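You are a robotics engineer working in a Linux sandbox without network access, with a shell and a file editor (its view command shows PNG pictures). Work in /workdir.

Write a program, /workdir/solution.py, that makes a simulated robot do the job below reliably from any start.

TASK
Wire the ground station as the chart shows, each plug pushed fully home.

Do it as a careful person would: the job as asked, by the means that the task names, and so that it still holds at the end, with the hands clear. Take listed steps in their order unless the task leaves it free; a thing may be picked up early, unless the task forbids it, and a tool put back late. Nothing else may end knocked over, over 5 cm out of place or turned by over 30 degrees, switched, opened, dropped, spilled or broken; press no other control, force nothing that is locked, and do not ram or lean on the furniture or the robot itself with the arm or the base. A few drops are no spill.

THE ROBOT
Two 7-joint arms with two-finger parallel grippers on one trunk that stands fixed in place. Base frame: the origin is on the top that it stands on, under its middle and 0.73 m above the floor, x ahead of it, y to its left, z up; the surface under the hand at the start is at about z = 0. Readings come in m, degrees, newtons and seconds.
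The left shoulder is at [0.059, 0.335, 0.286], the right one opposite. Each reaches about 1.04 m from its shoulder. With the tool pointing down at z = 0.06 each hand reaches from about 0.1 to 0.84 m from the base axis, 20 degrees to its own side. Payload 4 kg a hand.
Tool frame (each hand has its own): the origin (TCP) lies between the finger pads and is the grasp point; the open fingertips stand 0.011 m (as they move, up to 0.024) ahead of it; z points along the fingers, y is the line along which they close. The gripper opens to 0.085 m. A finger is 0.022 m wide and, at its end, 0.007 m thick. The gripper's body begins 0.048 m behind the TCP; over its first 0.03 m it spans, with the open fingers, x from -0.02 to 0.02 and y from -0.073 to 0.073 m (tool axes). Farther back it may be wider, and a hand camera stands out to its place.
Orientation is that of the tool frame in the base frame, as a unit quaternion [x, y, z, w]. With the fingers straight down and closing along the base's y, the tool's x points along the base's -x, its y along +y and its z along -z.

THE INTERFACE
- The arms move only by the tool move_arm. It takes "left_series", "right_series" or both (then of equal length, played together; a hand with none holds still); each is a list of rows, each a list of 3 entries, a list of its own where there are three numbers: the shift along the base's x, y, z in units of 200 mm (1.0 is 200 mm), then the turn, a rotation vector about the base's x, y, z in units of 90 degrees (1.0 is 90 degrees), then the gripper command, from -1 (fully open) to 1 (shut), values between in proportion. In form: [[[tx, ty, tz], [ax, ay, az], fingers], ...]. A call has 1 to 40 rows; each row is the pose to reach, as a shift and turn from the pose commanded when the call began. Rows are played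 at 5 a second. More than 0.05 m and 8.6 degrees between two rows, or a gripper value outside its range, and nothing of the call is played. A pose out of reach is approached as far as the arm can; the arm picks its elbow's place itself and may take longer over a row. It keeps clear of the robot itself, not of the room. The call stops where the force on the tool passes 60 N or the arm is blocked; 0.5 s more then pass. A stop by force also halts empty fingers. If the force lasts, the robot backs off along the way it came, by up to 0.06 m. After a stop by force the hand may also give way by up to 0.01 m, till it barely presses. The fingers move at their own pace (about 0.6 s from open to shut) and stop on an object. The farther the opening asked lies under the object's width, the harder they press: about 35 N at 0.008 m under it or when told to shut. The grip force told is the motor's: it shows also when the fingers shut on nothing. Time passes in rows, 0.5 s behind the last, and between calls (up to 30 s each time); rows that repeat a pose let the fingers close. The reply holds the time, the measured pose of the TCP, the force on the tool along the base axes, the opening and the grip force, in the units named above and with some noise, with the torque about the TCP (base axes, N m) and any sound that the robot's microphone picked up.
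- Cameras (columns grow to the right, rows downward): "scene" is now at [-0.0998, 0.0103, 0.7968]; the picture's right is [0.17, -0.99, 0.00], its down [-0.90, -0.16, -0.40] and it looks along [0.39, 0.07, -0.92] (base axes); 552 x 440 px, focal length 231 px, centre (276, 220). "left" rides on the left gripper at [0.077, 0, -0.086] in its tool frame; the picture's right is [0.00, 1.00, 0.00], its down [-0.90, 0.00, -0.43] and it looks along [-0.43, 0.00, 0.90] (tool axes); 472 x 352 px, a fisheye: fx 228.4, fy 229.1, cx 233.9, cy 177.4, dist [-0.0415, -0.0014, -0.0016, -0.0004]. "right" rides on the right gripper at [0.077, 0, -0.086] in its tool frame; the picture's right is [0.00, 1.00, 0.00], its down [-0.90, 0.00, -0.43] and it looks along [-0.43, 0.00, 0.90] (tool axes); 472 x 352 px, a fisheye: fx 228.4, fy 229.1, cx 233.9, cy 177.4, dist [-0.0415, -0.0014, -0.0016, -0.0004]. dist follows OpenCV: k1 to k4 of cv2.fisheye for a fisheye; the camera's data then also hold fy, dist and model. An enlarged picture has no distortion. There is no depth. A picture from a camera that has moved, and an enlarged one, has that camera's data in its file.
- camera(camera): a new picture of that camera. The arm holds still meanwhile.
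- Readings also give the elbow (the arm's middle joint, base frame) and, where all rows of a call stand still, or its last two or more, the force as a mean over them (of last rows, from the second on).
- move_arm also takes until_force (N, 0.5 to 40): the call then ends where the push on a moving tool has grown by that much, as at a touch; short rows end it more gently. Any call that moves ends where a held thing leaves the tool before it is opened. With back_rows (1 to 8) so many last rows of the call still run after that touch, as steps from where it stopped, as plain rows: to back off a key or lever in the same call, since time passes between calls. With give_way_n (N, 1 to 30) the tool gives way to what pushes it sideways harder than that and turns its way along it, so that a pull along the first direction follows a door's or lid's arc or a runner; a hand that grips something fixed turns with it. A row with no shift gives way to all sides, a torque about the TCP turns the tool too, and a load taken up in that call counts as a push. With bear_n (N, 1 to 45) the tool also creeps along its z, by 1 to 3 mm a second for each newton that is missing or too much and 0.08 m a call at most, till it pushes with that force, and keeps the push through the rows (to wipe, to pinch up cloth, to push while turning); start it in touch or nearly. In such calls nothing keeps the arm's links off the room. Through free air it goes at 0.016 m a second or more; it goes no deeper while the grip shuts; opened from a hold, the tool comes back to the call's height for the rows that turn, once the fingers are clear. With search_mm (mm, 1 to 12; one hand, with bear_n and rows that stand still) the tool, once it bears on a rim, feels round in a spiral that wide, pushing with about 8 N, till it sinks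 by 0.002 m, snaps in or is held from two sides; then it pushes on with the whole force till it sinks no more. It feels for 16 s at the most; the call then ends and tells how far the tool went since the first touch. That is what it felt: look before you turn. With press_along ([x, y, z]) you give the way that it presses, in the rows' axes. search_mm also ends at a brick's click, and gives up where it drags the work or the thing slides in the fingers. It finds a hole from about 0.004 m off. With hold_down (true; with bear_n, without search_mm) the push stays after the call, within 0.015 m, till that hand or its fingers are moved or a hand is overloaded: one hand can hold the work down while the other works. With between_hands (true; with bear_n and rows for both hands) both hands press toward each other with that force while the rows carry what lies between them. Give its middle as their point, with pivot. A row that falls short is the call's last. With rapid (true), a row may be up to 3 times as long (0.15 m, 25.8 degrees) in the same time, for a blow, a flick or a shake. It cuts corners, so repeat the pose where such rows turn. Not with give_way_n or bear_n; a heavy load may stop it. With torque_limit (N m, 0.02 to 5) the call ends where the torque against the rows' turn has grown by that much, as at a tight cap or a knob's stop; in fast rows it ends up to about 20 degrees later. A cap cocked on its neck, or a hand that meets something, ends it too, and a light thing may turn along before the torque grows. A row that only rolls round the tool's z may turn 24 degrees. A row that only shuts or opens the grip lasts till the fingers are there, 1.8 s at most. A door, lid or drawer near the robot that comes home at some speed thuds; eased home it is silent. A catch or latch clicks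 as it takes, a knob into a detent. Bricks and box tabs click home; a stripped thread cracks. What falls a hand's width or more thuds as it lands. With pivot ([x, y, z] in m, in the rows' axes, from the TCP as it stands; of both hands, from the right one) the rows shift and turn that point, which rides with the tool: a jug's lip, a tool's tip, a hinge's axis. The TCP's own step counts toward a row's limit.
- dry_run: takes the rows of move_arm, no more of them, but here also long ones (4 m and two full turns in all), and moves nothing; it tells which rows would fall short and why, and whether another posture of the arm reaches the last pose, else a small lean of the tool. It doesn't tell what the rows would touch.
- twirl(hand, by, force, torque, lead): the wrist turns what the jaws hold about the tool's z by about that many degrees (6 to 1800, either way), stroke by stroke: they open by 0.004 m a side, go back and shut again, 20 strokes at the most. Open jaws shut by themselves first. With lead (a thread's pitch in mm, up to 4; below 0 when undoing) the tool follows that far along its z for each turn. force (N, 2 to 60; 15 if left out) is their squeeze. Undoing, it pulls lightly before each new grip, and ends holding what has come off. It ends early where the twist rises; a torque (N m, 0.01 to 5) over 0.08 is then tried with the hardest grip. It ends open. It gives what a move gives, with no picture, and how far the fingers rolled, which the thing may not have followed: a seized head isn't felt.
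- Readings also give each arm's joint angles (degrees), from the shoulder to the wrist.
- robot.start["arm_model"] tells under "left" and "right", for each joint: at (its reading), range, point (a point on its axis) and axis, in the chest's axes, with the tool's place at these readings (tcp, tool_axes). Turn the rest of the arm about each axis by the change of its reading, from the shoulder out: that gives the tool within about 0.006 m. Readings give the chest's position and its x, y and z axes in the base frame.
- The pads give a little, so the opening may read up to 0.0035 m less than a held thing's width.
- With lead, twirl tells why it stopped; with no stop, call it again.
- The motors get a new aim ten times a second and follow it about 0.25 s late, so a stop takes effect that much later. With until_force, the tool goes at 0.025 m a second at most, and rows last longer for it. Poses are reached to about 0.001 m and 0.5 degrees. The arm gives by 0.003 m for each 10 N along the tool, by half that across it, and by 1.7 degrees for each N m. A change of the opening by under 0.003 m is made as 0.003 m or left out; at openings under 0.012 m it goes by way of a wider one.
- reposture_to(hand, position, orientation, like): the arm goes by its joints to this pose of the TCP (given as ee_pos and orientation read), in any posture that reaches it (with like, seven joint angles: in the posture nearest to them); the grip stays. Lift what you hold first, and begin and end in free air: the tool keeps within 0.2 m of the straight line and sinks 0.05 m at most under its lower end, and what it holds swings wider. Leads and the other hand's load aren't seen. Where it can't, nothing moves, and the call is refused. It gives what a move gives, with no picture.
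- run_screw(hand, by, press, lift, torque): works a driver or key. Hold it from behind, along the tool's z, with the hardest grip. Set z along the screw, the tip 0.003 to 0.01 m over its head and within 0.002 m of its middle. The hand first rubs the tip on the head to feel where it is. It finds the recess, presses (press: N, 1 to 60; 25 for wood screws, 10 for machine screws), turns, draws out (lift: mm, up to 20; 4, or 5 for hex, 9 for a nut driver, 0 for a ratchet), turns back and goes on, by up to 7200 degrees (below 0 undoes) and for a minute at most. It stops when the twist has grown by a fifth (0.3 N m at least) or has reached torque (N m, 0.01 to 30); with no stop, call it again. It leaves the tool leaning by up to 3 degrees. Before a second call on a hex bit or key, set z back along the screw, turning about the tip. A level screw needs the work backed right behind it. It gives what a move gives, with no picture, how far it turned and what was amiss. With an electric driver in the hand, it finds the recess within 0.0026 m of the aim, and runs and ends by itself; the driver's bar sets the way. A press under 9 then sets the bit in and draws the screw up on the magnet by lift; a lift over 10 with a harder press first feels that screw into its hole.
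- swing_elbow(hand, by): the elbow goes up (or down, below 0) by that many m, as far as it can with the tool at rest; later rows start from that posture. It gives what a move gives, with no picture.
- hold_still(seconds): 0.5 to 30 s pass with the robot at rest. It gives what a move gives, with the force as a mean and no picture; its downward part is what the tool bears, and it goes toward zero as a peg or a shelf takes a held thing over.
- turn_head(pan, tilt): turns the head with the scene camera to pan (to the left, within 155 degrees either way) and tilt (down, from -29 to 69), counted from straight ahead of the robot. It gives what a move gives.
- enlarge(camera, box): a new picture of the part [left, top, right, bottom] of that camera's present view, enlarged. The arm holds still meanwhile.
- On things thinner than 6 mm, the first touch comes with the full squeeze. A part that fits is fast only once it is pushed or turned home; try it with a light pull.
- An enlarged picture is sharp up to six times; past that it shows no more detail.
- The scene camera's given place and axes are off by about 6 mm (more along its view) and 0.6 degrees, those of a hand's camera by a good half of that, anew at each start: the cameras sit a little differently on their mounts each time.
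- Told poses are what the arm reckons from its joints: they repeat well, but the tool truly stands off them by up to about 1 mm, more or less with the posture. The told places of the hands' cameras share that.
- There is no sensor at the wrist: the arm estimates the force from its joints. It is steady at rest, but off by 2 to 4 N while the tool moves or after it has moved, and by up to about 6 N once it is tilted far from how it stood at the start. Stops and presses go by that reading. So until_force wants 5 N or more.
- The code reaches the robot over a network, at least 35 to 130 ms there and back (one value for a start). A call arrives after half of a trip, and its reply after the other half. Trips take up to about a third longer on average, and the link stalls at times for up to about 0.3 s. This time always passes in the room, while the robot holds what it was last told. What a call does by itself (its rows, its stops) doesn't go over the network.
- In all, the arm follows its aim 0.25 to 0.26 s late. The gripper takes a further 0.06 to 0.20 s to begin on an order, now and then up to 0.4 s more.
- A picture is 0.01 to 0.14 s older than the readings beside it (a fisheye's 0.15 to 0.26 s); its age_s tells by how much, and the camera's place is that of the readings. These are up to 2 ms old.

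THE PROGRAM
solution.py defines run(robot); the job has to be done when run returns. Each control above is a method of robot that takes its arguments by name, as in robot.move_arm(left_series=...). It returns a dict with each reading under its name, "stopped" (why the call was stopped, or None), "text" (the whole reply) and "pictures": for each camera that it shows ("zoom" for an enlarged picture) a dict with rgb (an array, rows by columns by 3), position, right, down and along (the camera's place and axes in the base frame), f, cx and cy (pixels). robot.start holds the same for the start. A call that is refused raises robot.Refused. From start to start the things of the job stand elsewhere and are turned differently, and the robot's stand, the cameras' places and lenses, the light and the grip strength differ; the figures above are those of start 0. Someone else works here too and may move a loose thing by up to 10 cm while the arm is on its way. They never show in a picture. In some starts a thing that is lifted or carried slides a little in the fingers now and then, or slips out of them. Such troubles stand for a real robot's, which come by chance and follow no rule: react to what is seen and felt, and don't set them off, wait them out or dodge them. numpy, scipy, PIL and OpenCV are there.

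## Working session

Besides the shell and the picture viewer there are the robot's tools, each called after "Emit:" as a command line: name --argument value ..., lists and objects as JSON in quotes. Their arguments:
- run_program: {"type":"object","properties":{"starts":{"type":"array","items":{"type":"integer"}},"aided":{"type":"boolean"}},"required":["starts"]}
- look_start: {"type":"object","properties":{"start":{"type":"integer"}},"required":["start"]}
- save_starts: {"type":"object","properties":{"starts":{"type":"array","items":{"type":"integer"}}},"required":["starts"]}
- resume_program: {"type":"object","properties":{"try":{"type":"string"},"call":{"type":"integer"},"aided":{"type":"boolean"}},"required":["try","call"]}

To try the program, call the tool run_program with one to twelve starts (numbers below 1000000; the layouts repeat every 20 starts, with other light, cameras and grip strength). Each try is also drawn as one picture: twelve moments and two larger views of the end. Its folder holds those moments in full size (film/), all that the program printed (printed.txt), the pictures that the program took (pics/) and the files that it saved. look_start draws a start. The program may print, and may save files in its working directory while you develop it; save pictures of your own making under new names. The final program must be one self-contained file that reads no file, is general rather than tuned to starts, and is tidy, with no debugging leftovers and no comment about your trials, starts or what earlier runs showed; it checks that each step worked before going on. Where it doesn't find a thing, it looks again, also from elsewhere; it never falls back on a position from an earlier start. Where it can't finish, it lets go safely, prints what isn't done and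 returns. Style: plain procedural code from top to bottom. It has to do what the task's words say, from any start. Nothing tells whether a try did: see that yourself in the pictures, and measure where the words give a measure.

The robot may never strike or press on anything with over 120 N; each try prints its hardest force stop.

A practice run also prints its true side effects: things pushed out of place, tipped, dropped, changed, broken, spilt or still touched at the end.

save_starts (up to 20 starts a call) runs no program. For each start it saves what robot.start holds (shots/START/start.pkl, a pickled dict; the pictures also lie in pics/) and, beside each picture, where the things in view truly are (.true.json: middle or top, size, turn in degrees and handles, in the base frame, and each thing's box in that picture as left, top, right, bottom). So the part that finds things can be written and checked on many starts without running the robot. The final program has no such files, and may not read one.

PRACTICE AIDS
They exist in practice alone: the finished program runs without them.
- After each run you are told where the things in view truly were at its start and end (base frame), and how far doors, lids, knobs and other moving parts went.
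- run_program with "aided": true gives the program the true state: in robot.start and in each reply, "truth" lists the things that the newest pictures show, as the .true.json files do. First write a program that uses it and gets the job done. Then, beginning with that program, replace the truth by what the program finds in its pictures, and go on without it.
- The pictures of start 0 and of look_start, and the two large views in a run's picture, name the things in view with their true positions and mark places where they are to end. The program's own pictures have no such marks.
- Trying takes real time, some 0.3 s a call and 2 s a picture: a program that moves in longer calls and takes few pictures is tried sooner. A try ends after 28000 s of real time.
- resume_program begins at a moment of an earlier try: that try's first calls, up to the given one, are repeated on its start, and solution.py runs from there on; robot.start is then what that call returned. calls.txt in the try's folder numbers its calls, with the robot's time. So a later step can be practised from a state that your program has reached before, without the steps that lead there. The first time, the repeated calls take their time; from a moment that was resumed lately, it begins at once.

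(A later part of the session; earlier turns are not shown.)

```bash
cd /workdir && cat dev/lg.sh dev/looks.py dev/hands.py; dev/lg.sh 017_start105 1 235 190 | grep -v '^ *[0-9]* *[0-9.]* *= True' | cut -c1-200
```

```text
#!/bin/bash
# lg.sh run from to
awk -v a=$2 -v b=$3 '$1>=a && $1<=b' /workdir/runs/$1*/log.txt | sed -E 's/ E \[[^]]*\]//; s/stopped in row ([0-9]+).*: the force on the tool changed.*/FORCE r\1/; s/  +/ /g' | cut -c1-${4:-210}
"""looks.py run call call ...: sheet of the look pictures of a run (all if no calls are named)"""
import sys, glob, cv2, numpy as np
num = lambda f: int(f.rsplit('/', 1)[1].split('_')[0])
fs = sorted(glob.glob(f'/workdir/runs/{sys.argv[1]}*/*look.png'), key=lambda f: (f.rsplit('/', 1)[0], num(f)))
if len(sys.argv) > 2: fs = [min(fs, key=lambda f: abs(num(f) - int(c))) for c in sys.argv[2:]]
n = 3 if len(fs) > 8 else 2 if len(fs) > 1 else 1
k = {3: 0.7, 2: 1.0, 1: 2.0}[n]
ims = []
for f in fs:
    im = cv2.imread(f); im = cv2.resize(im[60:440, 50:880], None, fx=k, fy=k, interpolation=cv2.INTER_AREA if k < 1 else cv2.INTER_CUBIC)
    cv2.putText(im, f.split('/')[-2][4:] + ':' + str(num(f)), (5, im.shape[0] - 8), 0, 0.6, (255, 255, 255), 2); ims.append(im)
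while len(ims) % n: ims.append(0 * ims[0])
cv2.imwrite('/workdir/tmp/a.png', np.vstack([np.hstack(ims[i:i + n]) for i in range(0, len(ims), n)]))
"""hands.py run call ...: sheet of hand pictures"""
import sys, glob, pickle, cv2, numpy as np
ims=[]
num = lambda f: int(f.rsplit('/', 1)[1].split('_')[0])
for a in sys.argv[1:]:
    if not a.isdigit() or a.startswith('0') and len(a)==3 and 0: run=a; continue
    f=min(glob.glob(f'/workdir/runs/{run}*/*hand.pkl'), key=lambda f: abs(num(f)-int(a)))
    im=pickle.load(open(f,'rb'))['picture']['rgb'][...,::-1]
    im=cv2.resize(im,(400,400*im.shape[0]//im.shape[1])); im=np.pad(im,((0,max(400-im.shape[0],0)),(0,0),(0,0)))[:400].copy()
    cv2.putText(im,run[4:]+':'+str(num(f)),(5,20),0,0.6,(255,255,255),2); ims.append(im)
n=min(4,len(ims))
while len(ims)%n: ims.append(0*ims[0])
cv2.imwrite('/workdir/tmp/a.png', np.vstack([np.hstack(ims[i:i+n]) for i in range(0,len(ims),n)]))
 6 1.3 = {origin=[0.4645 0.1626 0. ] yaw=-0.7717}
 6 1.3 choose_wrist [left]
 6 1.3 take_posture [left True]
 7 5.2 > l 13 [0.4321, 0.5683, 0.2859] F [2.3, -0.9, -0.5] w 0.0851 J [-11, 20, 29, 87, -10, 74, -138] 1.4s
 8 19.6 > l 0 [0.4317, 0.5683, 0.2861] F [1.0, 0.2, -3.0] w 0.0851 J [-22, 19, 14, 87, 174, -74, -14] 6.2s
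 9 21.4 > l 6 [0.3416, 0.5886, 0.2198] F [0.6, -1.5, -1.5] w 0.0851 J [-27, 15, 19, 106, 173, -59, -12] 1.3s
 9 21.4 choose_wrist [right]
 10 23.6 > r 8 [0.235, -0.0925, 0.2205] F [-0.2, 0.1, 1.1] w 0.0851 J [49, 4, -4, 119, 0, 56, 119] 1.0s
 10 23.6 look_at_chart []
 14 24.9 = [[0 6] [1 2] [3 7] [4 8] [5 9]]
 17 27.9 > l 2 [0.3412, 0.59, 0.2195] F [0.3, -3.1, -1.9] w 0.0851 J [-27, 16, 19, 105, 173, -59, -12] 0.5s
 17 27.9 correct_hand_camera [left]
 18 29.7 > l 3 [0.3411, 0.59, 0.2195] F [0.0, -2.5, -1.9] w 0.0125 J [-27, 15, 19, 105, 174, -59, -13] 0.8s
 19 29.7 measure_station [left]
 21 35.1 > l 17 [0.591, 0.3925, 0.0856] F [-0.4, -3.0, -0.6] w 0.0848 J [-1, 43, 8, 85, 172, -51, 57] 2.2s
 24 38.6 > l 13 [0.38, 0.1585, 0.0847] F [-1.2, -0.7, 1.6] w 0.0848 J [48, 29, 27, 120, 156, -35, 39] 1.6s
 27 41.2 > l 9 [0.2546, 0.035, 0.0853] F [-0.5, -1.5, -1.2] w 0.0848 J [77, 28, 27, 122, 157, -34, 11] 1.2s
 29 45.8 > l 19 [0.3418, 0.5901, 0.22] F [-0.9, -1.7, -1.9] w 0.0211 J [5, 26, 68, 106, 153, -66, 10] 2.1s
 30 47.7 > l 0 [0.3417, 0.5898, 0.2203] F [-0.5, -0.1, -1.5] w 0.0211 J [-14, 17, 37, 106, 167, -60, -6] 0.8s
 30 47.7 rings [0, 6, 9] [[-0.1, -0.1], [0.4, 0.3], [-0.2, -0.3]]
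 30 47.7 = {origin=[0.4821 0.1675 0. ] yaw=-0.7842}
 31 48.7 > r 2 [0.2353, -0.0921, 0.2191] F [-0.3, 0.3, 1.4] w 0.0851 J [49, 5, -4, 119, 0, 55, 119] 0.7s
 31 48.7 correct_hand_camera [right]
 32 50.6 > r 3 [0.2355, -0.0924, 0.2192] F [-0.3, 0.3, 1.1] w 0.0125 J [49, 4, -4, 119, 0, 55, 120] 0.8s
 33 50.6 measure_station [right]
 35 54.3 > r 9 [0.2532, 0.0377, 0.0848] F [-1.5, -0.1, -0.5] w 0.0851 J [64, 32, 2, 110, -2, 38, 74] 1.4s
 38 56.8 > r 8 [0.3774, 0.1603, 0.0852] F [0.1, 0.7, 0.9] w 0.0851 J [58, 49, 3, 73, -3, 57, 80] 1.1s
 41 58.6 > r 5 [0.4142, 0.1959, 0.0853] F [0.2, 0.0, 1.2] w 0.0851 J [57, 55, 2, 58, -2, 65, 80] 0.8s
 43 62.0 > r 13 [0.2351, -0.0922, 0.22] F [0.5, 0.8, -0.6] w 0.0208 J [47, 5, -6, 119, 1, 56, 119] 1.5s
 43 62.0 rings [9, 6, 5] [[-0.1, -0.5], [0.4, 0.4], [-0.3, 0.1]]
 43 62.0 = {origin=[0.4819 0.166 0. ] yaw=-0.7836}
 51 62.0 LOOK R (-47,-170,-81;0.82) (-124,260,104;0.78) | R (-154,-238,-86;0.82) (-180,198,93;0.78) | R (-214,-363,-90;0.90) (-210,76,89;0.84) | Y (-121,-271,-73;0.81) (-126,149,106;0.76) | 
 52 62.0 STEP R (-47,-170,-81;0.82) right tips 4.0 open 17 lean 13 run body-6 to 7 cost 1.80 2.2s
 52 62.0 take []
 53 72.6 > r 21 [0.3276, 0.0891, 0.081] F [-1.0, 0.1, 0.3] w 0.0166 J [77, 43, 20, 90, -1, 51, -6] 2.4s
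 54 72.6 SIGHT r d [ 5.3 10.7] turn -1 score 0.89
 55 74.4 > r 4 [0.3396, 0.0925, 0.0434] F [-1.3, -0.4, 1.1] w 0.0166 J [75, 47, 19, 90, -2, 47, -6] 0.8s
 56 76.2 > r 6 {'until_force': 8} [0.3384, 0.0921, 0.0268] F [-2.4, -0.3, 3.5] w 0.0166 J [75, 49, 19, 90, -2, 45, -7] 1.4s
 57 77.6 > r 3 [0.3382, 0.093, 0.0276] F [-2.7, -0.1, 4.9] w 0.0128 J [75, 49, 19, 90, -2, 45, -7] 1.2s
 57 77.6 plug_in []
 58 81.8 > r 18 [0.3516, 0.1119, 0.0628] F [-1.0, -0.4, -1.2] w 0.0125 J [53, 45, -7, 86, 10, 49, 69] 7.4s
 59 81.8 HOLD prior [-6. 0. 22.6] (array([-4.6, 0. , 22.5]), 'pitch -0.9 slide 1.4')
 60 83.3 > r 4 [0.3678, 0.097, 0.0649] F [-0.2, 0.8, -0.5] w 0.0125 J [49, 44, -8, 87, 8, 48, 74] 2.3s
 60 83.3 push_home [right 7 False]
 61 86.4 > r 25 {'until_force': 20} [0.378, 0.0868, 0.0647] F [-1.0, 2.0, 0.0] w 0.0125 J [47, 44, -9, 88, 8, 47, 76] snap FORCE r12
 62 87.8 > r 3 [0.378, 0.0863, 0.0645] F [0.1, 0.6, 0.2] w 0.0211 J [47, 44, -8, 88, 8, 47, 75] 1.0s
 63 89.2 > r 4 [0.3776, 0.086, 0.119] F [-0.2, 0.6, -1.2] w 0.0211 J [47, 39, -9, 86, 8, 54, 75] 1.0s
 64 89.2 SIGHT r S7 d [1.2 0.4] turn 0 score 0.81
 65 92.2 > r 10 [0.2351, -0.0924, 0.22] F [0.2, 1.4, 0.2] w 0.0211 J [30, 5, -24, 118, 3, 56, 116] 1.4s
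 71 92.2 visit_seat [7]
 73 97.5 > l 18 [0.3769, 0.0889, 0.1174] F [1.5, -0.7, -0.3] w 0.0211 J [47, 26, 13, 112, 171, -42, 16] 2.1s
 74 97.5 SIGHT l S7 d [1.6 0. ] turn 1 score 0.81
 74 97.5 = [{score=0.8107 colour=0 heading=-0.7668 socket=7 centre=[0.3823 0.0835 0.042 ]}]
 75 105.9 > l 17 [0.3416, 0.5891, 0.2195] F [1.2, 0.9, -1.4] w 0.0211 J [0, 22, 59, 106, 158, -63, 4] 4.2s
 76 107.7 > l 0 [0.3414, 0.5892, 0.2195] F [-0.7, 0.7, -0.8] w 0.0211 J [-16, 17, 34, 106, 168, -60, -7] 1.1s
 76 107.7 LOOK R S7(-1.6,0.81) (-117,227,91;0.78) | R (-154,-238,-86;0.82) (-180,198,93;0.78) | R (-214,-363,-90;0.90) (-210,76,89;0.83) | Y (-121,-271,-73;0.82) (-126,150,104;0.75) | Y (-25
 77 107.7 STEP R (-117,227,91;0.78) left tips 1.8 open 21 lean 0 run body-6 to 3 cost 0.00 0.2s
 77 107.7 take []
 78 111.1 > l 13 [0.5551, 0.4065, 0.0814] F [-0.2, -0.1, 0.4] w 0.0211 J [8, 42, 28, 93, 155, -50, -17] 1.7s
 79 111.1 SIGHT l d [ 8.5 11.6] turn -1 score 0.60
 80 112.8 > l 4 [0.57, 0.4099, 0.0425] F [-1.7, -1.9, -1.1] w 0.0211 J [7, 47, 27, 91, 152, -47, -15] 0.8s
 81 114.6 > l 6 {'until_force': 8} [0.5692, 0.4087, 0.0261] F [1.1, -0.6, -1.1] w 0.0211 J [7, 49, 26, 92, 152, -45, -14] 1.1s
 82 116.2 > l 3 [0.5692, 0.4088, 0.026] F [1.1, -0.6, -1.3] w 0.0122 J [7, 49, 26, 92, 152, -45, -14] 1.1s
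 82 116.2 plug_in []
 83 120.5 > l 18 [0.5039, 0.2667, 0.062] F [0.2, -1.2, -3.7] w 0.0122 J [24, 39, 24, 105, 155, -41, 59] 6.3s
 84 120.5 HOLD prior [-6.5 -0. 20. ] (array([-13.3, -0. , 20. ]), 'pitch 0.0 slide -6.8')
 84 120.5 lay_aside []
 85 127.5 > l 11 {'until_force': 12} [0.4621, 0.2529, 0.0443] F [0.5, -1.2, -1.4] w 0.0122 J [26, 37, 23, 113, 153, -34, 59] 11.2s
 86 129.3 > l 6 {'until_force': 8} [0.4608, 0.2529, 0.028] F [1.1, 0.0, -0.2] w 0.0122 J [25, 39, 21, 114, 152, -31, 60] 3.3s
 87 130.9 > l 3 [0.4609, 0.2529, 0.0281] F [1.1, -0.2, 0.0] w 0.025 J [25, 39, 21, 114, 152, -31, 60] 1.9s
 88 132.3 > l 4 [0.4618, 0.2524, 0.083] F [-0.5, 0.1, -1.9] w 0.025 J [29, 33, 26, 112, 157, -40, 55] 0.9s
 88 132.3 = False
 89 136.5 > l 18 [0.3411, 0.5896, 0.2195] F [-0.4, -1.1, 0.0] w 0.025 J [4, 24, 65, 106, 155, -64, 8] 2.2s
 90 138.0 > l 0 [0.3413, 0.5895, 0.2198] F [-0.6, -0.2, -0.8] w 0.025 J [-6, 19, 48, 106, 163, -61, -1] 1.0s
 96 138.0 visit_seat [7]
 98 143.3 > l 18 [0.376, 0.0885, 0.1168] F [0.2, 1.0, 0.2] w 0.025 J [55, 27, 25, 112, 162, -43, 25] 2.4s
 99 143.3 SIGHT l S7 d [1.6 0. ] turn 0 score 0.81
 99 143.3 = [{score=0.8121 colour=0 heading=-0.7842 socket=7 centre=[0.3823 0.0835 0.042 ]}]
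 100 152.0 > l 17 [0.3414, 0.5897, 0.2199] F [1.7, -1.6, 0.6] w 0.025 J [3, 23, 63, 106, 156, -64, 7] 4.0s
 101 153.5 > l 0 [0.3418, 0.5894, 0.2204] F [1.6, -0.1, -0.9] w 0.025 J [-6, 19, 48, 106, 163, -61, -1] 0.9s
 101 153.5 LOOK R S7(-1.6,0.81) (-68,31,-2;0.82) | R (-154,-238,-86;0.82) (-180,198,93;0.77) | R (-214,-363,-90;0.90) (-210,76,89;0.83) | Y (-121,-271,-73;0.83) (-126,150,104;0.78) | Y (-25,
 102 153.5 STEP R (-68,31,-2;0.82) left tips 1.8 open 21 lean 0 run body-6 to 3 cost 0.40 0.3s
 102 153.5 take []
 103 157.9 > l 18 [0.4522, 0.2431, 0.0811] F [-0.2, -1.5, -2.8] w 0.0208 J [30, 32, 25, 113, 157, -38, 56] 2.1s
 104 157.9 SIGHT l d [ 6.9 11.1] turn -9 score 0.49
 105 159.6 > l 4 [0.465, 0.2465, 0.042] F [1.1, -0.4, -1.2] w 0.0208 J [26, 38, 20, 112, 156, -33, 66] 1.5s
 106 161.2 > l 5 {'until_force': 8} [0.465, 0.2463, 0.0262] F [1.1, -0.9, 0.9] w 0.0208 J [25, 40, 19, 113, 155, -31, 67] 1.8s
 107 162.8 > l 3 [0.4651, 0.2462, 0.0264] F [1.2, -0.9, 1.4] w 0.0122 J [25, 39, 19, 113, 155, -31, 67] 1.7s
 107 162.8 plug_in []
 108 165.0 > l 8 [0.505, 0.266, 0.0624] F [1.8, -1.8, 1.3] w 0.0122 J [25, 39, 25, 105, 155, -40, 59] 3.4s
 109 165.0 HOLD prior [-6. 0. 20.4] (array([-4.5, 0. , 20.2]), 'pitch 1.7 slide 1.5')
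 110 166.6 > l 4 [0.5208, 0.2506, 0.0626] F [-0.2, 0.1, -1.0] w 0.0122 J [27, 41, 26, 100, 156, -45, 55] 1.9s
 110 166.6 push_home [left 3 False]
 111 169.0 > l 25 {'until_force': 20} [0.5306, 0.2401, 0.0618] F [3.7, -4.7, -3.2] w 0.0122 J [28, 43, 26, 97, 156, -47, 54] snap FORCE r9
 112 170.9 > l 3 [0.5306, 0.2401, 0.0618] F [0.2, -1.1, -1.3] w 0.0208 J [28, 43, 26, 97, 156, -47, 54] 1.4s
 113 172.3 > l 4 [0.5283, 0.2433, 0.1171] F [2.8, -2.2, -0.8] w 0.0208 J [30, 37, 29, 95, 159, -53, 52] 0.9s
 114 172.3 SIGHT l S3 d [-0.8 0. ] turn 1 score 0.76
 115 176.6 > l 17 [0.341, 0.5888, 0.2201] F [-0.3, -1.7, -0.1] w 0.0208 J [5, 24, 66, 106, 154, -65, 8] 2.1s
 116 178.9 > l 0 [0.3411, 0.5888, 0.2203] F [0.5, -0.6, -1.2] w 0.0208 J [-24, 15, 23, 106, 172, -59, -11] 1.2s
 122 178.9 visit_seat [3]
 124 184.0 > l 17 [0.5289, 0.2415, 0.1168] F [-0.4, 0.2, -1.1] w 0.0208 J [23, 35, 19, 96, 166, -50, 46] 2.2s
 125 184.0 SIGHT l S3 d [-0.8 0. ] turn 0 score 0.77
 125 184.0 = [{score=0.7742 colour=0 heading=-0.7842 socket=3 centre=[0.5331 0.2381 0.042 ]}]
 125 184.0 visit_seat [7]
 127 187.0 > l 10 [0.3773, 0.089, 0.1176] F [3.2, 0.8, -1.2] w 0.0208 J [57, 28, 27, 112, 162, -43, 25] 1.3s
 128 187.0 SIGHT l S7 d [ 2. -0.] turn 1 score 0.81
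 128 187.0 = [{score=0.8148 colour=0 heading=-0.7668 socket=7 centre=[0.3825 0.0832 0.042 ]}]
 129 195.6 > l 17 [0.3411, 0.5897, 0.22] F [2.0, -2.5, -2.7] w 0.0208 J [3, 23, 64, 107, 155, -64, 7] 4.3s
 130 197.1 > l 0 [0.3414, 0.5893, 0.2198] F [1.8, -2.0, -2.8] w 0.0208 J [-6, 19, 48, 106, 163, -61, -1] 0.9s
 130 197.1 LOOK R S3(0.8,0.77) S7(-2.0,0.81) | R (-154,-238,-86;0.81) (-180,198,93;0.77) | R (-214,-363,-90;0.90) (-210,76,89;0.83) | Y (-121,-271,-73;0.80) (-126,150,104;0.77) | Y (-25,-327
 131 197.1 STEP Y (-25,-327,-77;0.80) right tips 6.0 open 21 lean 19 run body-6 to [ -95. -222.] cost 1.45 0.9s
 131 197.1 take []
 132 202.3 > r 21 [0.2305, -0.0362, 0.0829] F [-0.9, -0.3, 1.2] w 0.0211 J [73, 31, -1, 117, 25, 43, -37] 2.2s
 133 202.3 SIGHT r d [ 2.7 10.2] turn 0 score 0.80
 134 204.0 > r 4 [0.2394, -0.0303, 0.0435] F [-0.8, -0.5, 1.3] w 0.0211 J [73, 37, 0, 118, 28, 37, -39] 0.8s
 135 205.7 > r 5 {'until_force': 8} [0.2396, -0.03, 0.0287] F [-1.3, -1.4, 2.8] w 0.0211 J [74, 39, 1, 118, 28, 35, -41] 0.9s
 136 207.3 > r 3 [0.2393, -0.03, 0.0293] F [-1.2, -1.4, 3.3] w 0.0131 J [74, 39, 0, 118, 28, 35, -41] 1.2s
 136 207.3 shift []
 137 213.2 > r 8 {'until_force': 12} [0.2589, 0.0777, 0.0444] F [-1.6, -0.3, 0.8] w 0.0128 J [73, 45, -2, 95, 24, 51, -34] 9.2s
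 138 214.8 > r 5 {'until_force': 8} [0.2593, 0.0767, 0.0303] F [-1.9, 0.2, 1.7] w 0.0128 J [73, 46, -2, 96, 23, 49, -34] 2.1s
 139 216.2 > r 3 [0.2593, 0.0768, 0.0303] F [-1.8, 0.3, 1.9] w 0.0243 J [73, 46, -2, 96, 23, 49, -34] 1.5s
 140 217.6 > r 4 [0.2594, 0.077, 0.0856] F [-0.7, 0.5, 0.1] w 0.0243 J [72, 41, -3, 94, 22, 56, -31] 0.8s
 141 222.4 > r 21 [0.2347, -0.0927, 0.2202] F [-0.6, 1.2, -0.8] w 0.0243 J [19, 6, -36, 118, 4, 56, 115] 2.2s
 147 222.4 visit_seat [3]
 149 227.5 > l 17 [0.5291, 0.242, 0.1176] F [1.1, 0.9, -1.1] w 0.0208 J [27, 36, 25, 96, 161, -51, 50] 2.2s
 150 227.5 SIGHT l S3 d [-0.8 -0.4] turn 0 score 0.77
 150 227.5 = [{score=0.7744 colour=0 heading=-0.7842 socket=3 centre=[0.5328 0.2378 0.042 ]}]
 150 227.5 visit_seat [7]
 152 230.6 > l 10 [0.3771, 0.0888, 0.1175] F [3.0, 0.6, -1.6] w 0.0208 J [56, 28, 26, 112, 162, -43, 25] 1.3s
 153 230.6 SIGHT l S7 d [1.6 0. ] turn 1 score 0.81
 153 230.6 = [{score=0.8109 colour=0 heading=-0.7668 socket=7 centre=[0.3823 0.0835 0.042 ]}]
 154 239.0 > l 17 [0.3414, 0.5891, 0.2192] F [-0.3, -3.7, -1.9] w 0.0208 J [3, 23, 63, 106, 156, -64, 7] 4.2s
 155 240.6 > l 0 [0.3415, 0.5889, 0.2193] F [0.4, -2.7, -2.4] w 0.0208 J [-10, 18, 42, 106, 165, -60, -3] 1.2s
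 155 240.6 LOOK R S3(0.8,0.77) S7(-1.6,0.81) | R (-154,-238,-86;0.81) (-180,198,93;0.76) | R (-214,-363,-90;0.90) (-210,76,89;0.83) | Y (-121,-271,-73;0.82) (-126,155,106;0.76) | Y (-89,-252
 156 240.6 STEP Y (-89,-252,-113;0.76) left tips 1.8 open 21 lean 0 run body-6 to 8 cost 0.29 0.4s
 156 240.6 take []
 157 247.8 > l 32 [0.2462, 0.0551, 0.0817] F [1.8, -1.9, -0.8] w 0.0208 J [66, 25, 13, 126, 167, -29, 115] 4.0s
 158 247.8 SIGHT l d [ 3.7 10.8] turn -1 score 0.78
 159 249.6 > l 4 [0.2555, 0.0587, 0.042] F [0.5, -1.4, -1.2] w 0.0208 J [68, 32, 18, 127, 155, -23, 129] 0.8s
 160 251.2 > l 5 {'until_force': 8} [0.2566, 0.059, 0.0257] F [-1.1, -2.8, -1.7] w 0.0208 J [66, 34, 16, 128, 153, -20, 130] 0.8s
 161 252.8 > l 3 [0.2567, 0.059, 0.0257] F [-0.6, -2.8, -1.5] w 0.0122 J [65, 34, 15, 127, 153, -20, 131] 1.3s
 161 252.8 plug_in []
 162 257.6 > l 21 [0.3025, 0.0653, 0.0622] F [1.3, -0.5, -1.2] w 0.0122 J [82, 38, 50, 123, 133, -40, 44] 10.0s
 163 257.6 HOLD prior [-6.4 -0. 19.7] (array([-5.2, 0. , 19.9]), 'pitch -1.4 slide 1.2')
 164 259.0 > l 3 [0.3151, 0.0509, 0.0617] F [-0.3, 1.7, -2.2] w 0.0122 J [82, 38, 49, 121, 132, -40, 44] 1.6s
 164 259.0 push_home [left 8 False]
 165 261.9 > l 26 {'until_force': 20} [0.3278, 0.0381, 0.0614] F [-2.7, 2.0, -1.7] w 0.0122 J [81, 41, 50, 117, 132, -43, 43] snap FORCE r11
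 166 263.3 > l 3 [0.3287, 0.0386, 0.0615] F [-1.6, 0.7, -2.0] w 0.0208 J [81, 40, 49, 117, 132, -42, 43] 1.1s
 167 264.7 > l 4 [0.3286, 0.0386, 0.1171] F [-0.1, -1.4, -2.7] w 0.0208 J [85, 34, 56, 114, 140, -49, 36] 0.7s
 168 264.7 SIGHT l S8 d [ 1.2 -0.8] turn -1 score 0.80
 169 269.0 > l 17 [0.341, 0.5892, 0.2193] F [-0.2, -0.3, -2.0] w 0.0208 J [10, 33, 80, 106, 145, -70, 19] 2.1s
 170 271.0 > l 0 [0.341, 0.5889, 0.2196] F [-0.4, 0.9, -1.8] w 0.0208 J [-6, 19, 47, 106, 164, -61, -1] 1.2s
 176 271.0 visit_seat [8]
 178 276.5 > l 19 [0.3275, 0.0398, 0.1172] F [0.9, 1.5, -0.8] w 0.0208 J [64, 27, 23, 113, 164, -42, 13] 2.1s
 179 276.5 SIGHT l S8 d [ 0.8 -0.4] turn 1 score 0.79
 179 276.5 = [{score=0.7885 colour=1 heading=-0.7668 socket=8 centre=[0.3323 0.0346 0.042 ]}]
 179 276.5 visit_seat [3]
 181 279.9 > l 12 [0.5299, 0.2423, 0.1167] F [-0.1, -2.8, -3.1] w 0.0208 J [28, 36, 27, 96, 159, -52, 52] 1.4s
 182 279.9 SIGHT l S3 d [ 0. -0.4] turn -1 score 0.77
 182 279.9 = [{score=0.766 colour=0 heading=-0.8017 socket=3 centre=[0.5334 0.2373 0.042 ]}]
 182 279.9 visit_seat [7]
 184 283.0 > l 10 [0.3769, 0.0887, 0.1174] F [1.1, 0.3, 0.8] w 0.0208 J [57, 28, 28, 112, 161, -44, 26] 1.4s
 185 283.0 SIGHT l S7 d [1.6 0. ] turn 1 score 0.81
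 185 283.0 = [{score=0.8107 colour=0 heading=-0.7668 socket=7 centre=[0.3823 0.0835 0.042 ]}]
 186 291.9 > l 17 [0.3414, 0.5896, 0.2196] F [1.8, -3.1, -3.1] w 0.0208 J [4, 24, 65, 107, 155, -64, 8] 4.4s
 187 293.4 > l 0 [0.3416, 0.5893, 0.2203] F [2.3, -1.7, -2.9] w 0.0208 J [-6, 18, 48, 106, 163, -61, -1] 0.9s
 187 293.4 LOOK R S3(-0.0,0.77) S7(-1.6,0.81) | R (-154,-238,-86;0.82) (-180,198,93;0.76) | R (-214,-363,-90;0.90) (-210,76,89;0.83) | Y (-121,-271,-73;0.83) (-127,156,104;0.77) | Y S8(-0.8,
 188 293.4 STEP Y (-157,131,130;0.81) left tips 1.8 open 21 lean 0 run body-6 to 4 cost 0.23 0.3s
 188 293.4 take []
 189 296.6 > l 12 [0.4628, 0.3655, 0.0808] F [0.6, -2.9, -0.5] w 0.0208 J [24, 36, 42, 113, 144, -43, -47] 1.5s
 190 296.6 SIGHT l None
 190 296.6 = False
 191 299.7 > l 11 [0.3411, 0.5897, 0.2203] F [2.3, -1.7, -2.0] w 0.0208 J [-6, 19, 48, 106, 163, -61, -1] 1.6s
 192 301.1 > l 0 [0.3414, 0.5894, 0.2202] F [2.2, -0.8, -2.5] w 0.0208 J [-15, 17, 34, 106, 168, -60, -7] 0.7s
 198 301.1 visit_seat [8]
 200 306.6 > l 19 [0.327, 0.0395, 0.1172] F [-0.1, 1.5, -1.0] w 0.0208 J [58, 26, 14, 112, 169, -41, 7] 2.3s
 201 306.6 SIGHT l S8 d [ 1.2 -0.4] turn 1 score 0.79
 201 306.6 = [{score=0.7936 colour=1 heading=-0.7668 socket=8 centre=[0.3326 0.0343 0.042 ]}]
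 201 306.6 visit_seat [3]
 203 310.0 > l 12 [0.5302, 0.2425, 0.1176] F [2.7, -0.8, -1.8] w 0.0208 J [27, 36, 25, 96, 160, -51, 51] 1.6s
 204 310.0 SIGHT l S3 d [-0.4 0. ] turn 1 score 0.77
 204 310.0 = [{score=0.7696 colour=0 heading=-0.7668 socket=3 centre=[0.5334 0.2378 0.042 ]}]
 204 310.0 visit_seat [7]
 206 313.2 > l 10 [0.3769, 0.0886, 0.1171] F [3.2, -1.4, -1.2] w 0.0208 J [59, 28, 30, 112, 159, -43, 27] 1.4s
 207 313.2 SIGHT l S7 d [ 1.6 -0.4] turn 0 score 0.81
 207 313.2 = [{score=0.8101 colour=0 heading=-0.7842 socket=7 centre=[0.382 0.0832 0.042 ]}]
 208 321.8 > l 17 [0.3417, 0.5887, 0.2203] F [1.0, -1.3, -1.6] w 0.0208 J [5, 25, 67, 106, 153, -65, 9] 3.9s
 209 323.8 > l 0 [0.3415, 0.5889, 0.2199] F [1.1, 0.2, -2.1] w 0.0208 J [-17, 16, 32, 106, 169, -60, -8] 1.0s
 209 323.8 LOOK R S3(0.4,0.77) S7(-1.6,0.81) | R (-154,-238,-86;0.82) (-180,198,93;0.77) | R (-214,-363,-90;0.90) (-210,76,89;0.83) | Y (-121,-271,-73;0.82) (-127,156,104;0.78) | Y S8(-1.2,0
 210 323.8 STEP Y (-157,131,130;0.81) left tips 4.5 open 17 lean 0 run body-6 to 4 cost 1.05 0.2s
 210 323.8 take []
 211 327.0 > l 12 [0.4629, 0.3657, 0.0836] F [0.5, -1.4, -2.3] w 0.0166 J [12, 32, 25, 113, 158, -39, -59] 1.6s
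 212 327.0 SIGHT l None
 212 327.0 = False
 213 330.2 > l 11 [0.3417, 0.5895, 0.2202] F [0.1, -2.2, -1.5] w 0.0166 J [-18, 16, 31, 106, 170, -59, -8] 1.6s
 219 330.2 visit_seat [8]
 221 335.6 > l 19 [0.3271, 0.0395, 0.1176] F [1.1, -2.1, -3.7] w 0.0166 J [65, 27, 24, 112, 164, -43, 13] 2.4s
 222 335.6 SIGHT l S8 d [ 1.2 -0.8] turn -1 score 0.80
 222 335.6 = [{score=0.7993 colour=1 heading=-0.8017 socket=8 centre=[0.3323 0.034 0.042 ]}]
 222 335.6 visit_seat [3]
 224 339.1 > l 12 [0.5299, 0.2423, 0.117] F [1.2, -2.2, -2.0] w 0.0166 J [27, 36, 27, 96, 159, -51, 52] 1.7s
 225 339.1 SIGHT l S3 d [-0.4 0. ] turn 1 score 0.76
 225 339.1 = [{score=0.7643 colour=0 heading=-0.7668 socket=3 centre=[0.5334 0.2378 0.042 ]}]
 225 339.1 visit_seat [7]
 227 342.1 > l 10 [0.3767, 0.0891, 0.1167] F [2.2, 1.4, -3.2] w 0.0166 J [57, 28, 28, 112, 161, -43, 26] 1.3s
 228 342.1 SIGHT l S7 d [ 1.6 -0. ] turn 1 score 0.81
 228 342.1 = [{score=0.8073 colour=0 heading=-0.7668 socket=7 centre=[0.3823 0.0835 0.042 ]}]
 229 350.6 > l 17 [0.3415, 0.589, 0.2205] F [0.7, -1.2, -2.6] w 0.0166 J [4, 24, 65, 106, 155, -64, 7] 4.1s
 230 353.2 > l 0 [0.3416, 0.5888, 0.2203] F [0.5, 0.5, -1.5] w 0.0166 J [-30, 15, 15, 105, 175, -59, -14] 1.4s
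 230 353.2 LOOK R S3(0.4,0.76) S7(-1.6,0.81) | R (-154,-238,-86;0.82) (-180,198,93;0.77) | R (-214,-363,-90;0.90) (-210,76,89;0.83) | Y (-121,-271,-73;0.81) (-127,156,104;0.76) | Y S8(-1.2,0
 231 353.2 STEP Y (-156,131,128;0.81) left tips 0.8 open 14 lean 0 run cord-35 to [-198. 129.] cost 1.32 0.5s
 231 353.2 take []
 232 356.7 > l 13 [0.4609, 0.3416, 0.0801] F [0.7, -1.3, -2.3] w 0.0141 J [15, 32, 24, 114, 158, -37, -59] 1.9s
 233 356.7 = False
 234 359.9 > l 12 [0.3419, 0.5894, 0.2198] F [-0.4, -2.0, -0.1] w 0.0141 J [-17, 16, 32, 106, 170, -60, -8] 1.5s
```

```bash
cd /workdir && ls runs/017_start105/*look.png | head -40 | xargs -n1 basename | tr '\n' ' '
```

```text
051_look.png 076_look.png 101_look.png 130_look.png 155_look.png 187_look.png 209_look.png 230_look.png 251_look.png 272_look.png 294_look.png 316_look.png 337_look.png 358_look.png 380_look.png 402_look.png 424_look.png 446_look.png 468_look.png 496_look.png 525_look.png 551_look.png 577_look.png 603_look.png 628_look.png 654_look.png 682_look.png 708_look.png 734_look.png 761_look.png 787_look.png 
```

```bash
cd /workdir && dev/lg.sh 017_start107 120 250 175 | grep -v 'take \[\]\|plug_in \[\]' | sed -E 's/ J \[[^]]*\]//; s/ [0-9.]+s$//' | cut -c1-260; grep LOOK runs/017_start107/log.txt | sed -n '5,14p' | cut -c1-260
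```

```text
 120 204.2 > l 0 [0.3413, 0.5893, 0.2195] F [0.0, -1.2, 1.0] w 0.0256
 122 204.2 LOOK R (-252,-164,-88;0.82) (-258,276,89;0.81) | R S9(1.9,0.60) (-125,123,-105;0.61) | R S0(1.9,0.59) S6(1.9,0.56) | Y (-246,191,89;0.80) (-220,-247,-88;0.66) | Y (
 123 204.2 STEP R (-125,123,-105;0.61) right tips 4.5 open 21 lean 0 run body-6 to 5 cost 0.10
 124 213.8 > r 25 [0.348, 0.1394, 0.0842] F [1.8, 0.4, 0.6] w 0.0208
 125 213.8 SIGHT r d [0.2 0.8] turn 0 score 0.63
 126 215.4 > r 3 [0.3486, 0.1401, 0.0444] F [1.3, 0.7, 0.0] w 0.0208
 127 217.1 > r 5 {'until_force': 8} [0.3486, 0.14, 0.0289] F [3.1, 1.8, -1.2] w 0.0208
 128 218.7 > r 3 [0.3488, 0.14, 0.0292] F [2.1, 2.7, -1.7] w 0.012
 128 218.7 = True
 129 223.3 > r 20 [0.4168, -0.0178, 0.0651] F [0.0, 0.6, 1.2] w 0.012 pop
 130 223.3 HOLD prior [-5.9 -0. 23.2] (array([-5.9, -0. , 22.4]), 'pitch 7.7 slide -0.1')
 131 224.9 > r 4 [0.4384, -0.0181, 0.0643] F [-4.9, -1.2, 0.8] w 0.012
 131 224.9 push_home [right 5 False]
 132 227.1 > r 25 {'until_force': 20} [0.442, -0.0166, 0.0647] F [-5.3, 0.1, 1.1] w 0.012 FORCE r8
 132 227.1 = False
 133 229.0 > r 6 [0.4227, -0.0179, 0.0629] F [2.1, 1.8, -1.5] w 0.012
 134 229.0 HOLD prior [-5.9 -0. 23.2] (array([-6.1, -0. , 22.4]), 'pitch 7.2 slide -0.3')
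 135 230.3 > r 3 [0.4386, -0.018, 0.0637] F [-1.1, 0.5, -0.6] w 0.012
 135 230.3 push_home [right 5 True]
 136 231.8 > r 25 {'until_force': 7} [0.4396, -0.0184, 0.0642] F [-3.4, 1.0, 0.9] w 0.012 FORCE r4
 137 238.7 > r 3 {'bear_n': 20, 'search_mm': 5} [0.4462, -0.0172, 0.0693] F [-3.1, -1.8, 0.5] w 0.012 [[0.0055, 0.001, 0.0052]] stopped in row 
 138 240.8 > r 20 {'until_force': 25} [0.4476, -0.0165, 0.0694] F [-2.4, -1.3, 2.6] w 0.012 FORCE r8
 139 243.8 > r 20 {'until_force': 36} [0.4575, -0.016, 0.0735] F [-0.9, -0.6, -0.1] w 0.012 FORCE r11
 139 243.8 = True
 140 245.4 > r 3 [0.4578, -0.0159, 0.0733] F [2.9, 0.2, -0.3] w 0.0208
 141 246.9 > r 4 [0.4582, -0.0161, 0.1289] F [0.9, -0.1, 0.0] w 0.0208
 142 246.9 SIGHT r S5 None
 142 246.9 = False
 143 251.6 > r 19 [0.3413, -0.5891, 0.2199] F [-0.1, 1.9, -2.4] w 0.0208 pop
 144 252.9 > r 0 [0.3412, -0.5891, 0.22] F [0.4, -1.0, -2.6] w 0.0208
 146 252.9 visit_seat [0]
 148 257.3 > l 16 [0.453, 0.2621, 0.1167] F [0.6, -1.8, 1.6] w 0.0256
 149 257.3 SIGHT l S0 None
 149 257.3 = []
 149 257.3 visit_seat [5]
 151 260.6 > l 11 [0.4527, -0.015, 0.1177] F [0.2, -0.6, 0.3] w 0.0256
 152 260.6 SIGHT l S5 None
 152 260.6 = []
 152 260.6 visit_seat [6]
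 154 262.7 > l 5 [0.453, -0.0679, 0.1169] F [0.9, -1.7, 0.7] w 0.0256
 155 262.7 SIGHT l S6 None
 155 262.7 = []
 156 271.6 > l 20 [0.3414, 0.5895, 0.2201] F [0.5, -1.3, 0.6] w 0.0256
 156 271.6 LOOK R (-252,-164,-88;0.82) (-259,276,91;0.81) | R S9(2.9,0.62) (-16,-17,130;0.79) | R (-68,-54,46;0.76) (-65,-126,50;0.73) | Y (-220,-247,-90;0.66) (-246,191,89;0.
 157 271.6 STEP R (-16,-17,130;0.79) left tips 0.8 open 14 lean 0 run cord-83 to [-143. -76.] cost 2.54
 158 277.4 > l 23 [0.4293, -0.0463, 0.0799] F [1.1, -2.4, 1.3] w 0.0145
 160 278.8 > l 3 [0.4296, -0.0464, 0.0415] F [0.5, -1.9, 0.1] w 0.0145
 161 280.6 > l 6 {'until_force': 8} [0.4299, -0.0458, 0.0251] F [0.6, -0.2, 0.7] w 0.0145
 162 282.0 > l 3 [0.43, -0.0458, 0.0253] F [0.6, -0.1, 0.8] w 0.0023
 162 282.0 = True
 162 282.0 shift []
 163 287.7 > l 8 {'until_force': 12} [0.3294, -0.0658, 0.0428] F [0.7, -1.4, 1.5] w 0.0023
 164 289.4 > l 5 {'until_force': 8} [0.3302, -0.0663, 0.0284] F [0.3, 0.2, 2.4] w 0.0023
 165 290.9 > l 3 [0.3301, -0.0664, 0.0279] F [0.0, -3.0, 1.2] w 0.0185
 166 292.3 > l 4 [0.3297, -0.0662, 0.0826] F [0.2, -2.1, 0.2] w 0.0185
 167 297.1 > l 21 [0.3417, 0.5896, 0.2204] F [0.7, -1.7, 0.9] w 0.0185
 169 297.1 LOOK R (-252,-164,-88;0.82) (-258,276,89;0.81) | R S9(2.9,0.62) (-117,-30,145;0.74) | R (-172,-66,61;0.81) (-60,-130,40;0.77) | Y (-246,191,91;0.80) (-220,-247,-90;
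 170 297.1 STEP R (-117,-30,145;0.74) left tips 1.8 open 21 lean 0 run body-6 to 5 cost 0.00
 171 305.8 > l 22 [0.36, -0.0244, 0.0808] F [-0.1, -0.5, 1.2] w 0.0212
 172 305.8 SIGHT l d [-0.7 0.5] turn 5 score 0.85
 173 307.4 > l 3 [0.3593, -0.0236, 0.0424] F [0.2, -1.8, 1.0] w 0.0212
 174 309.2 > l 6 {'until_force': 8} [0.36, -0.0238, 0.0259] F [-0.5, -1.2, 1.0] w 0.0212
 175 310.7 > l 3 [0.36, -0.0235, 0.026] F [-1.0, -0.9, 1.3] w 0.012
 175 310.7 = True
 176 316.3 > l 25 [0.4175, -0.0154, 0.062] F [1.2, -0.6, 1.9] w 0.012
 177 316.3 HOLD prior [-6.5 0. 19.9] (array([-5.9, 0. , 20. ]), 'pitch 0.0 slide 0.6')
 178 317.9 > l 4 [0.4391, -0.0166, 0.0622] F [1.1, -1.4, 1.0] w 0.012
 178 317.9 push_home [left 5 False]
 179 320.6 > l 25 {'until_force': 20} [0.4529, -0.0168, 0.0617] F [-1.3, -1.0, -0.2] w 0.012 snap FORCE r11
 179 320.6 = True
 180 322.1 > l 3 [0.4529, -0.0168, 0.0618] F [0.0, -0.8, 0.0] w 0.0208
 181 323.5 > l 4 [0.4534, -0.0163, 0.1176] F [1.3, -0.3, 0.4] w 0.0208
 182 323.5 SIGHT l S5 d [-0.4 -0.4] turn 0 score 0.77
 182 323.5 = True
 183 328.3 > l 19 [0.3406, 0.5896, 0.2189] F [-0.3, -0.9, 0.6] w 0.0208
 185 328.3 LOOK R (-252,-164,-88;0.82) (-258,276,89;0.81) | R S9(2.9,0.62) S5(-1.9,0.60) | R (-181,-64,67;0.79) (-54,-135,29;0.75) | Y (-246,191,91;0.80) (-220,-247,-90;0.66) 
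 186 328.3 STEP R (-181,-64,67;0.79) left tips 1.8 open 21 lean 0 run body-6 to 0 cost 0.73
 187 337.4 > l 23 [0.2884, -0.0613, 0.0817] F [1.0, -2.2, 2.0] w 0.0208
 188 337.4 SIGHT l d [-0.7 -0.6] turn 6 score 0.84
 189 339.0 > l 3 [0.2879, -0.0613, 0.0419] F [0.9, -0.7, -0.4] w 0.0208
 190 340.6 > l 5 {'until_force': 8} [0.2879, -0.0616, 0.0262] F [-0.6, -1.4, 1.1] w 0.0208
 191 342.1 > l 3 [0.2879, -0.0616, 0.0262] F [-0.4, -0.9, -0.4] w 0.012
 191 342.1 = True
 192 346.3 > l 18 [0.4174, 0.2634, 0.062] F [-0.6, -1.9, 0.7] w 0.012
 193 346.3 HOLD prior [-6.1 0. 20.2] (array([-7.1, 0. , 18.4]), 'pitch 17.7 slide -1.3')
 193 346.3 lay_aside []
 194 353.2 > l 11 {'until_force': 12} [0.3776, 0.263, 0.0444] F [1.4, -1.2, 0.6] w 0.012
 195 355.0 > l 6 {'until_force': 8} [0.3776, 0.2635, 0.0285] F [1.8, -0.8, -0.3] w 0.012
 196 356.4 > l 3 [0.3774, 0.2636, 0.0284] F [1.6, -0.8, -0.1] w 0.0248
 197 357.9 > l 4 [0.3774, 0.2635, 0.0837] F [0.1, -0.7, 0.4] w 0.0248
 197 357.9 = False
 198 361.9 > l 17 [0.3414, 0.5889, 0.22] F [0.6, -1.1, -0.2] w 0.0248
 200 361.9 LOOK R (-252,-164,-88;0.82) (-258,276,89;0.80) | R S9(2.9,0.62) S5(-1.9,0.59) | R (-103,-47,-112;0.65) (-84,259,40;0.75) | Y (-246,191,89;0.80) (-220,-247,-88;0.66)
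 201 361.9 STEP R (-103,-47,-112;0.65) right tips 4.5 open 21 lean 0 run body-6 to 6 cost 0.53
 202 371.4 > r 21 [0.3709, -0.0318, 0.084] F [2.0, 0.5, -0.5] w 0.0208
 203 371.4 SIGHT r d [ 0.2 -0.5] turn 2 score 0.74
 204 373.0 > r 3 [0.3711, -0.0331, 0.0448] F [0.5, -1.5, -0.5] w 0.0208
 205 374.6 > r 5 {'until_force': 8} [0.3715, -0.0333, 0.0287] F [1.4, 1.0, 0.1] w 0.0208
 206 376.3 > r 3 [0.3716, -0.0333, 0.0288] F [1.2, 1.1, 0.2] w 0.012
 206 376.3 = True
 207 380.9 > r 20 [0.4177, -0.0699, 0.065] F [2.1, 1.1, -0.6] w 0.012
 208 380.9 HOLD prior [-5.7 -0. 22.8] (array([-6.9, -0. , 22.8]), 'pitch 0.0 slide -1.2')
 209 382.5 > r 4 [0.4381, -0.0698, 0.0645] F [2.4, -1.9, -0.1] w 0.012
 209 382.5 push_home [right 6 False]
 210 385.1 > r 24 {'until_force': 20} [0.452, -0.0691, 0.0653] F [1.9, 1.2, -0.4] w 0.012 snap FORCE r10
 210 385.1 = True
 211 386.5 > r 3 [0.4521, -0.0701, 0.0652] F [0.7, 1.1, -0.9] w 0.0208
 212 387.9 > r 4 [0.4527, -0.0704, 0.1197] F [2.3, 1.5, -0.3] w 0.0208
 213 387.9 SIGHT r S6 d [0.8 0.4] turn 1 score 0.81
 213 387.9 = True
 214 392.3 > r 17 [0.3407, -0.5894, 0.2202] F [1.9, -1.3, -0.5] w 0.0208
 215 395.1 > r 0 [0.341, -0.5891, 0.2202] F [0.5, -1.5, -1.2] w 0.0208
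 217 395.1 LOOK R (-252,-164,-88;0.83) (-259,276,91;0.81) | R S9(2.9,0.62) S5(-1.9,0.60) | R (-97,221,61;0.79) S6(-1.9,0.59) | Y (-246,191,91;0.79) (-220,-247,-88;0.66) | Y (-
 218 395.1 STEP R (-97,221,61;0.79) left tips 1.8 open 21 lean 0 run body-6 to 0 cost 0.40
 219 402.9 > l 15 [0.3711, 0.226, 0.0809] F [0.2, -1.0, 0.9] w 0.0208
 220 402.9 SIGHT l d [-0.9 -0.9] turn 5 score 0.86
 221 404.5 > l 3 [0.3712, 0.2257, 0.0425] F [1.2, -0.1, 0.9] w 0.0208
 222 406.3 > l 6 {'until_force': 8} [0.3721, 0.2246, 0.0265] F [0.5, -0.8, 2.1] w 0.0208
 223 407.8 > l 3 [0.3721, 0.2246, 0.0263] F [0.5, -0.8, 2.1] w 0.012
 223 407.8 = True
 224 411.4 > l 15 [0.4164, 0.2628, 0.0624] F [0.0, -0.4, 1.5] w 0.012
 225 411.4 HOLD prior [-6. 0. 20.3] (array([-5.8, 0. , 18.8]), 'pitch 14.2 slide -0.0')
 225 411.4 lay_aside []
 226 418.3 > l 11 {'until_force': 12} [0.3769, 0.2626, 0.0441] F [1.3, -1.8, 1.7] w 0.012
 227 419.9 > l 5 {'until_force': 8} [0.3768, 0.2629, 0.0282] F [0.7, -1.2, 2.2] w 0.012
 228 421.6 > l 3 [0.377, 0.263, 0.0284] F [0.7, -1.2, 2.5] w 0.0248
 229 423.0 > l 4 [0.376, 0.2628, 0.0837] F [1.5, -1.0, -1.7] w 0.0248
 229 423.0 = False
 230 427.0 > l 17 [0.3418, 0.5893, 0.2198] F [-0.1, -1.3, 0.7] w 0.0248 thud
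 232 427.0 LOOK R (-252,-164,-88;0.82) (-258,276,89;0.81) | R S9(2.9,0.62) S5(-1.9,0.59) | R (-23,260,42;0.76) S6(2.9,0.56) | Y (-246,191,91;0.80) (-220,-247,-88;0.66) | Y (-1
 233 427.0 STEP R (-23,260,42;0.76) right tips 6.9 open 21 lean 25 run body-6 to [-98. 236.] cost 1.40
 234 437.6 > r 29 [0.4341, 0.2662, 0.0828] F [-0.2, 0.3, 1.0] w 0.0208
 235 437.6 SIGHT r d [ 1.4 -1.5] turn 0 score 0.87
 236 439.1 > r 3 [0.4353, 0.2647, 0.0441] F [2.7, 0.5, -1.1] w 0.0208
 237 441.0 > r 6 {'until_force': 8} [0.4352, 0.2654, 0.0287] F [1.1, 1.1, 4.0] w 0.0208
 238 442.4 > r 3 [0.4348, 0.2659, 0.0287] F [0.9, 1.3, 3.8] w 0.0132
 238 442.4 = True
 238 442.4 shift []
 239 446.5 > r 6 {'until_force': 12} [0.3748, 0.246, 0.0454] F [2.0, -0.9, -1.6] w 0.0128
 240 448.1 > r 5 {'until_force': 8} [0.3748, 0.2452, 0.0294] F [0.5, 0.7, -1.5] w 0.0128
 241 449.6 > r 3 [0.3747, 0.2452, 0.0295] F [0.6, 0.7, -1.3] w 0.0252
 242 451.0 > r 4 [0.3741, 0.2453, 0.0847] F [0.7, -1.0, 1.0] w 0.0252
 243 456.8 > r 26 [0.341, -0.5889, 0.2198] F [1.5, -0.4, -1.5] w 0.0252
 245 456.8 LOOK R (-252,-164,-88;0.82) (-259,276,91;0.80) | R S9(2.9,0.62) S5(-1.9,0.59) | R (-83,240,42;0.77) S6(2.9,0.56) | Y (-246,191,91;0.80) (-220,-247,-88;0.66) | Y (-1
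 246 456.8 STEP R (-83,240,42;0.77) left tips 1.8 open 21 lean 0 run body-6 to 0 cost 0.80
 247 464.1 > l 15 [0.3843, 0.2462, 0.0811] F [0.2, -0.3, 0.0] w 0.0208
 248 464.1 SIGHT l d [-0.6 -1.1] turn 0 score 0.90
 249 465.7 > l 3 [0.3828, 0.2454, 0.0425] F [0.7, -0.6, 1.1] w 0.0208
 250 467.5 > l 6 {'until_force': 8} [0.3836, 0.2448, 0.0259] F [-0.7, -1.3, 0.8] w 0.0208
 107  171.2 LOOK R (-252,-164,-88;0.83) (-259,276,91;0.80) | R (-30,103,66;0.78) S9(1.9,0.61) | R S0(1.9,0.65) S6(1.0,0.57) | Y (-246,191,91;0.79) (-220,-247,-88;0.66) | Y (-194,267,100;0.79) (-100,-162,-77;0.73) 8s
 122  204.2 LOOK R (-252,-164,-88;0.82) (-258,276,89;0.81) | R S9(1.9,0.60) (-125,123,-105;0.61) | R S0(1.9,0.59) S6(1.9,0.56) | Y (-246,191,89;0.80) (-220,-247,-88;0.66) | Y (-99,-162,-75;0.63) (-194,267,100;0.79) 11s
 156  271.6 LOOK R (-252,-164,-88;0.82) (-259,276,91;0.81) | R S9(2.9,0.62) (-16,-17,130;0.79) | R (-68,-54,46;0.76) (-65,-126,50;0.73) | Y (-220,-247,-90;0.66) (-246,191,89;0.79) | Y (-194,267,100;0.79) (-101,-162,-79;0.72) 25s
 169  297.1 LOOK R (-252,-164,-88;0.82) (-258,276,89;0.81) | R S9(2.9,0.62) (-117,-30,145;0.74) | R (-172,-66,61;0.81) (-60,-130,40;0.77) | Y (-246,191,91;0.80) (-220,-247,-90;0.66) | Y (-101,-162,-77;0.63) (-194,267,100;0.79) 7s
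 185  328.3 LOOK R (-252,-164,-88;0.82) (-258,276,89;0.81) | R S9(2.9,0.62) S5(-1.9,0.60) | R (-181,-64,67;0.79) (-54,-135,29;0.75) | Y (-246,191,91;0.80) (-220,-247,-90;0.66) | Y (-101,-162,-77;0.61) (-194,267,100;0.79) 7s
 200  361.9 LOOK R (-252,-164,-88;0.82) (-258,276,89;0.80) | R S9(2.9,0.62) S5(-1.9,0.59) | R (-103,-47,-112;0.65) (-84,259,40;0.75) | Y (-246,191,89;0.80) (-220,-247,-88;0.66) | Y (-101,-162,-77;0.72) (-194,267,100;0.79) 8s
 217  395.1 LOOK R (-252,-164,-88;0.83) (-259,276,91;0.81) | R S9(2.9,0.62) S5(-1.9,0.60) | R (-97,221,61;0.79) S6(-1.9,0.59) | Y (-246,191,91;0.79) (-220,-247,-88;0.66) | Y (-101,-162,-77;0.71) (-194,267,100;0.79) 11s
 232  427.0 LOOK R (-252,-164,-88;0.82) (-258,276,89;0.81) | R S9(2.9,0.62) S5(-1.9,0.59) | R (-23,260,42;0.76) S6(2.9,0.56) | Y (-246,191,91;0.80) (-220,-247,-88;0.66) | Y (-194,267,100;0.79) (-101,-162,-77;0.72) 9s
 245  456.8 LOOK R (-252,-164,-88;0.82) (-259,276,91;0.80) | R S9(2.9,0.62) S5(-1.9,0.59) | R (-83,240,42;0.77) S6(2.9,0.56) | Y (-246,191,91;0.80) (-220,-247,-88;0.66) | Y (-101,-162,-77;0.72) (-194,267,100;0.79) 7s
 261  483.6 LOOK R (-252,-164,-88;0.82) (-258,276,89;0.81) | R S9(2.9,0.62) S5(-1.9,0.59) | R S6(2.9,0.56) S0(-1.9,0.65) | Y (-246,192,91;0.79) (-220,-247,-88;0.66) | Y (-101,-162,-77;0.71) (-194,267,100;0.79) 6s
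```

```bash
cd /workdir && python dev/looks.py 017_start107 107 122 156 169 185 200 217 232 245
```

```text
(no output)
```

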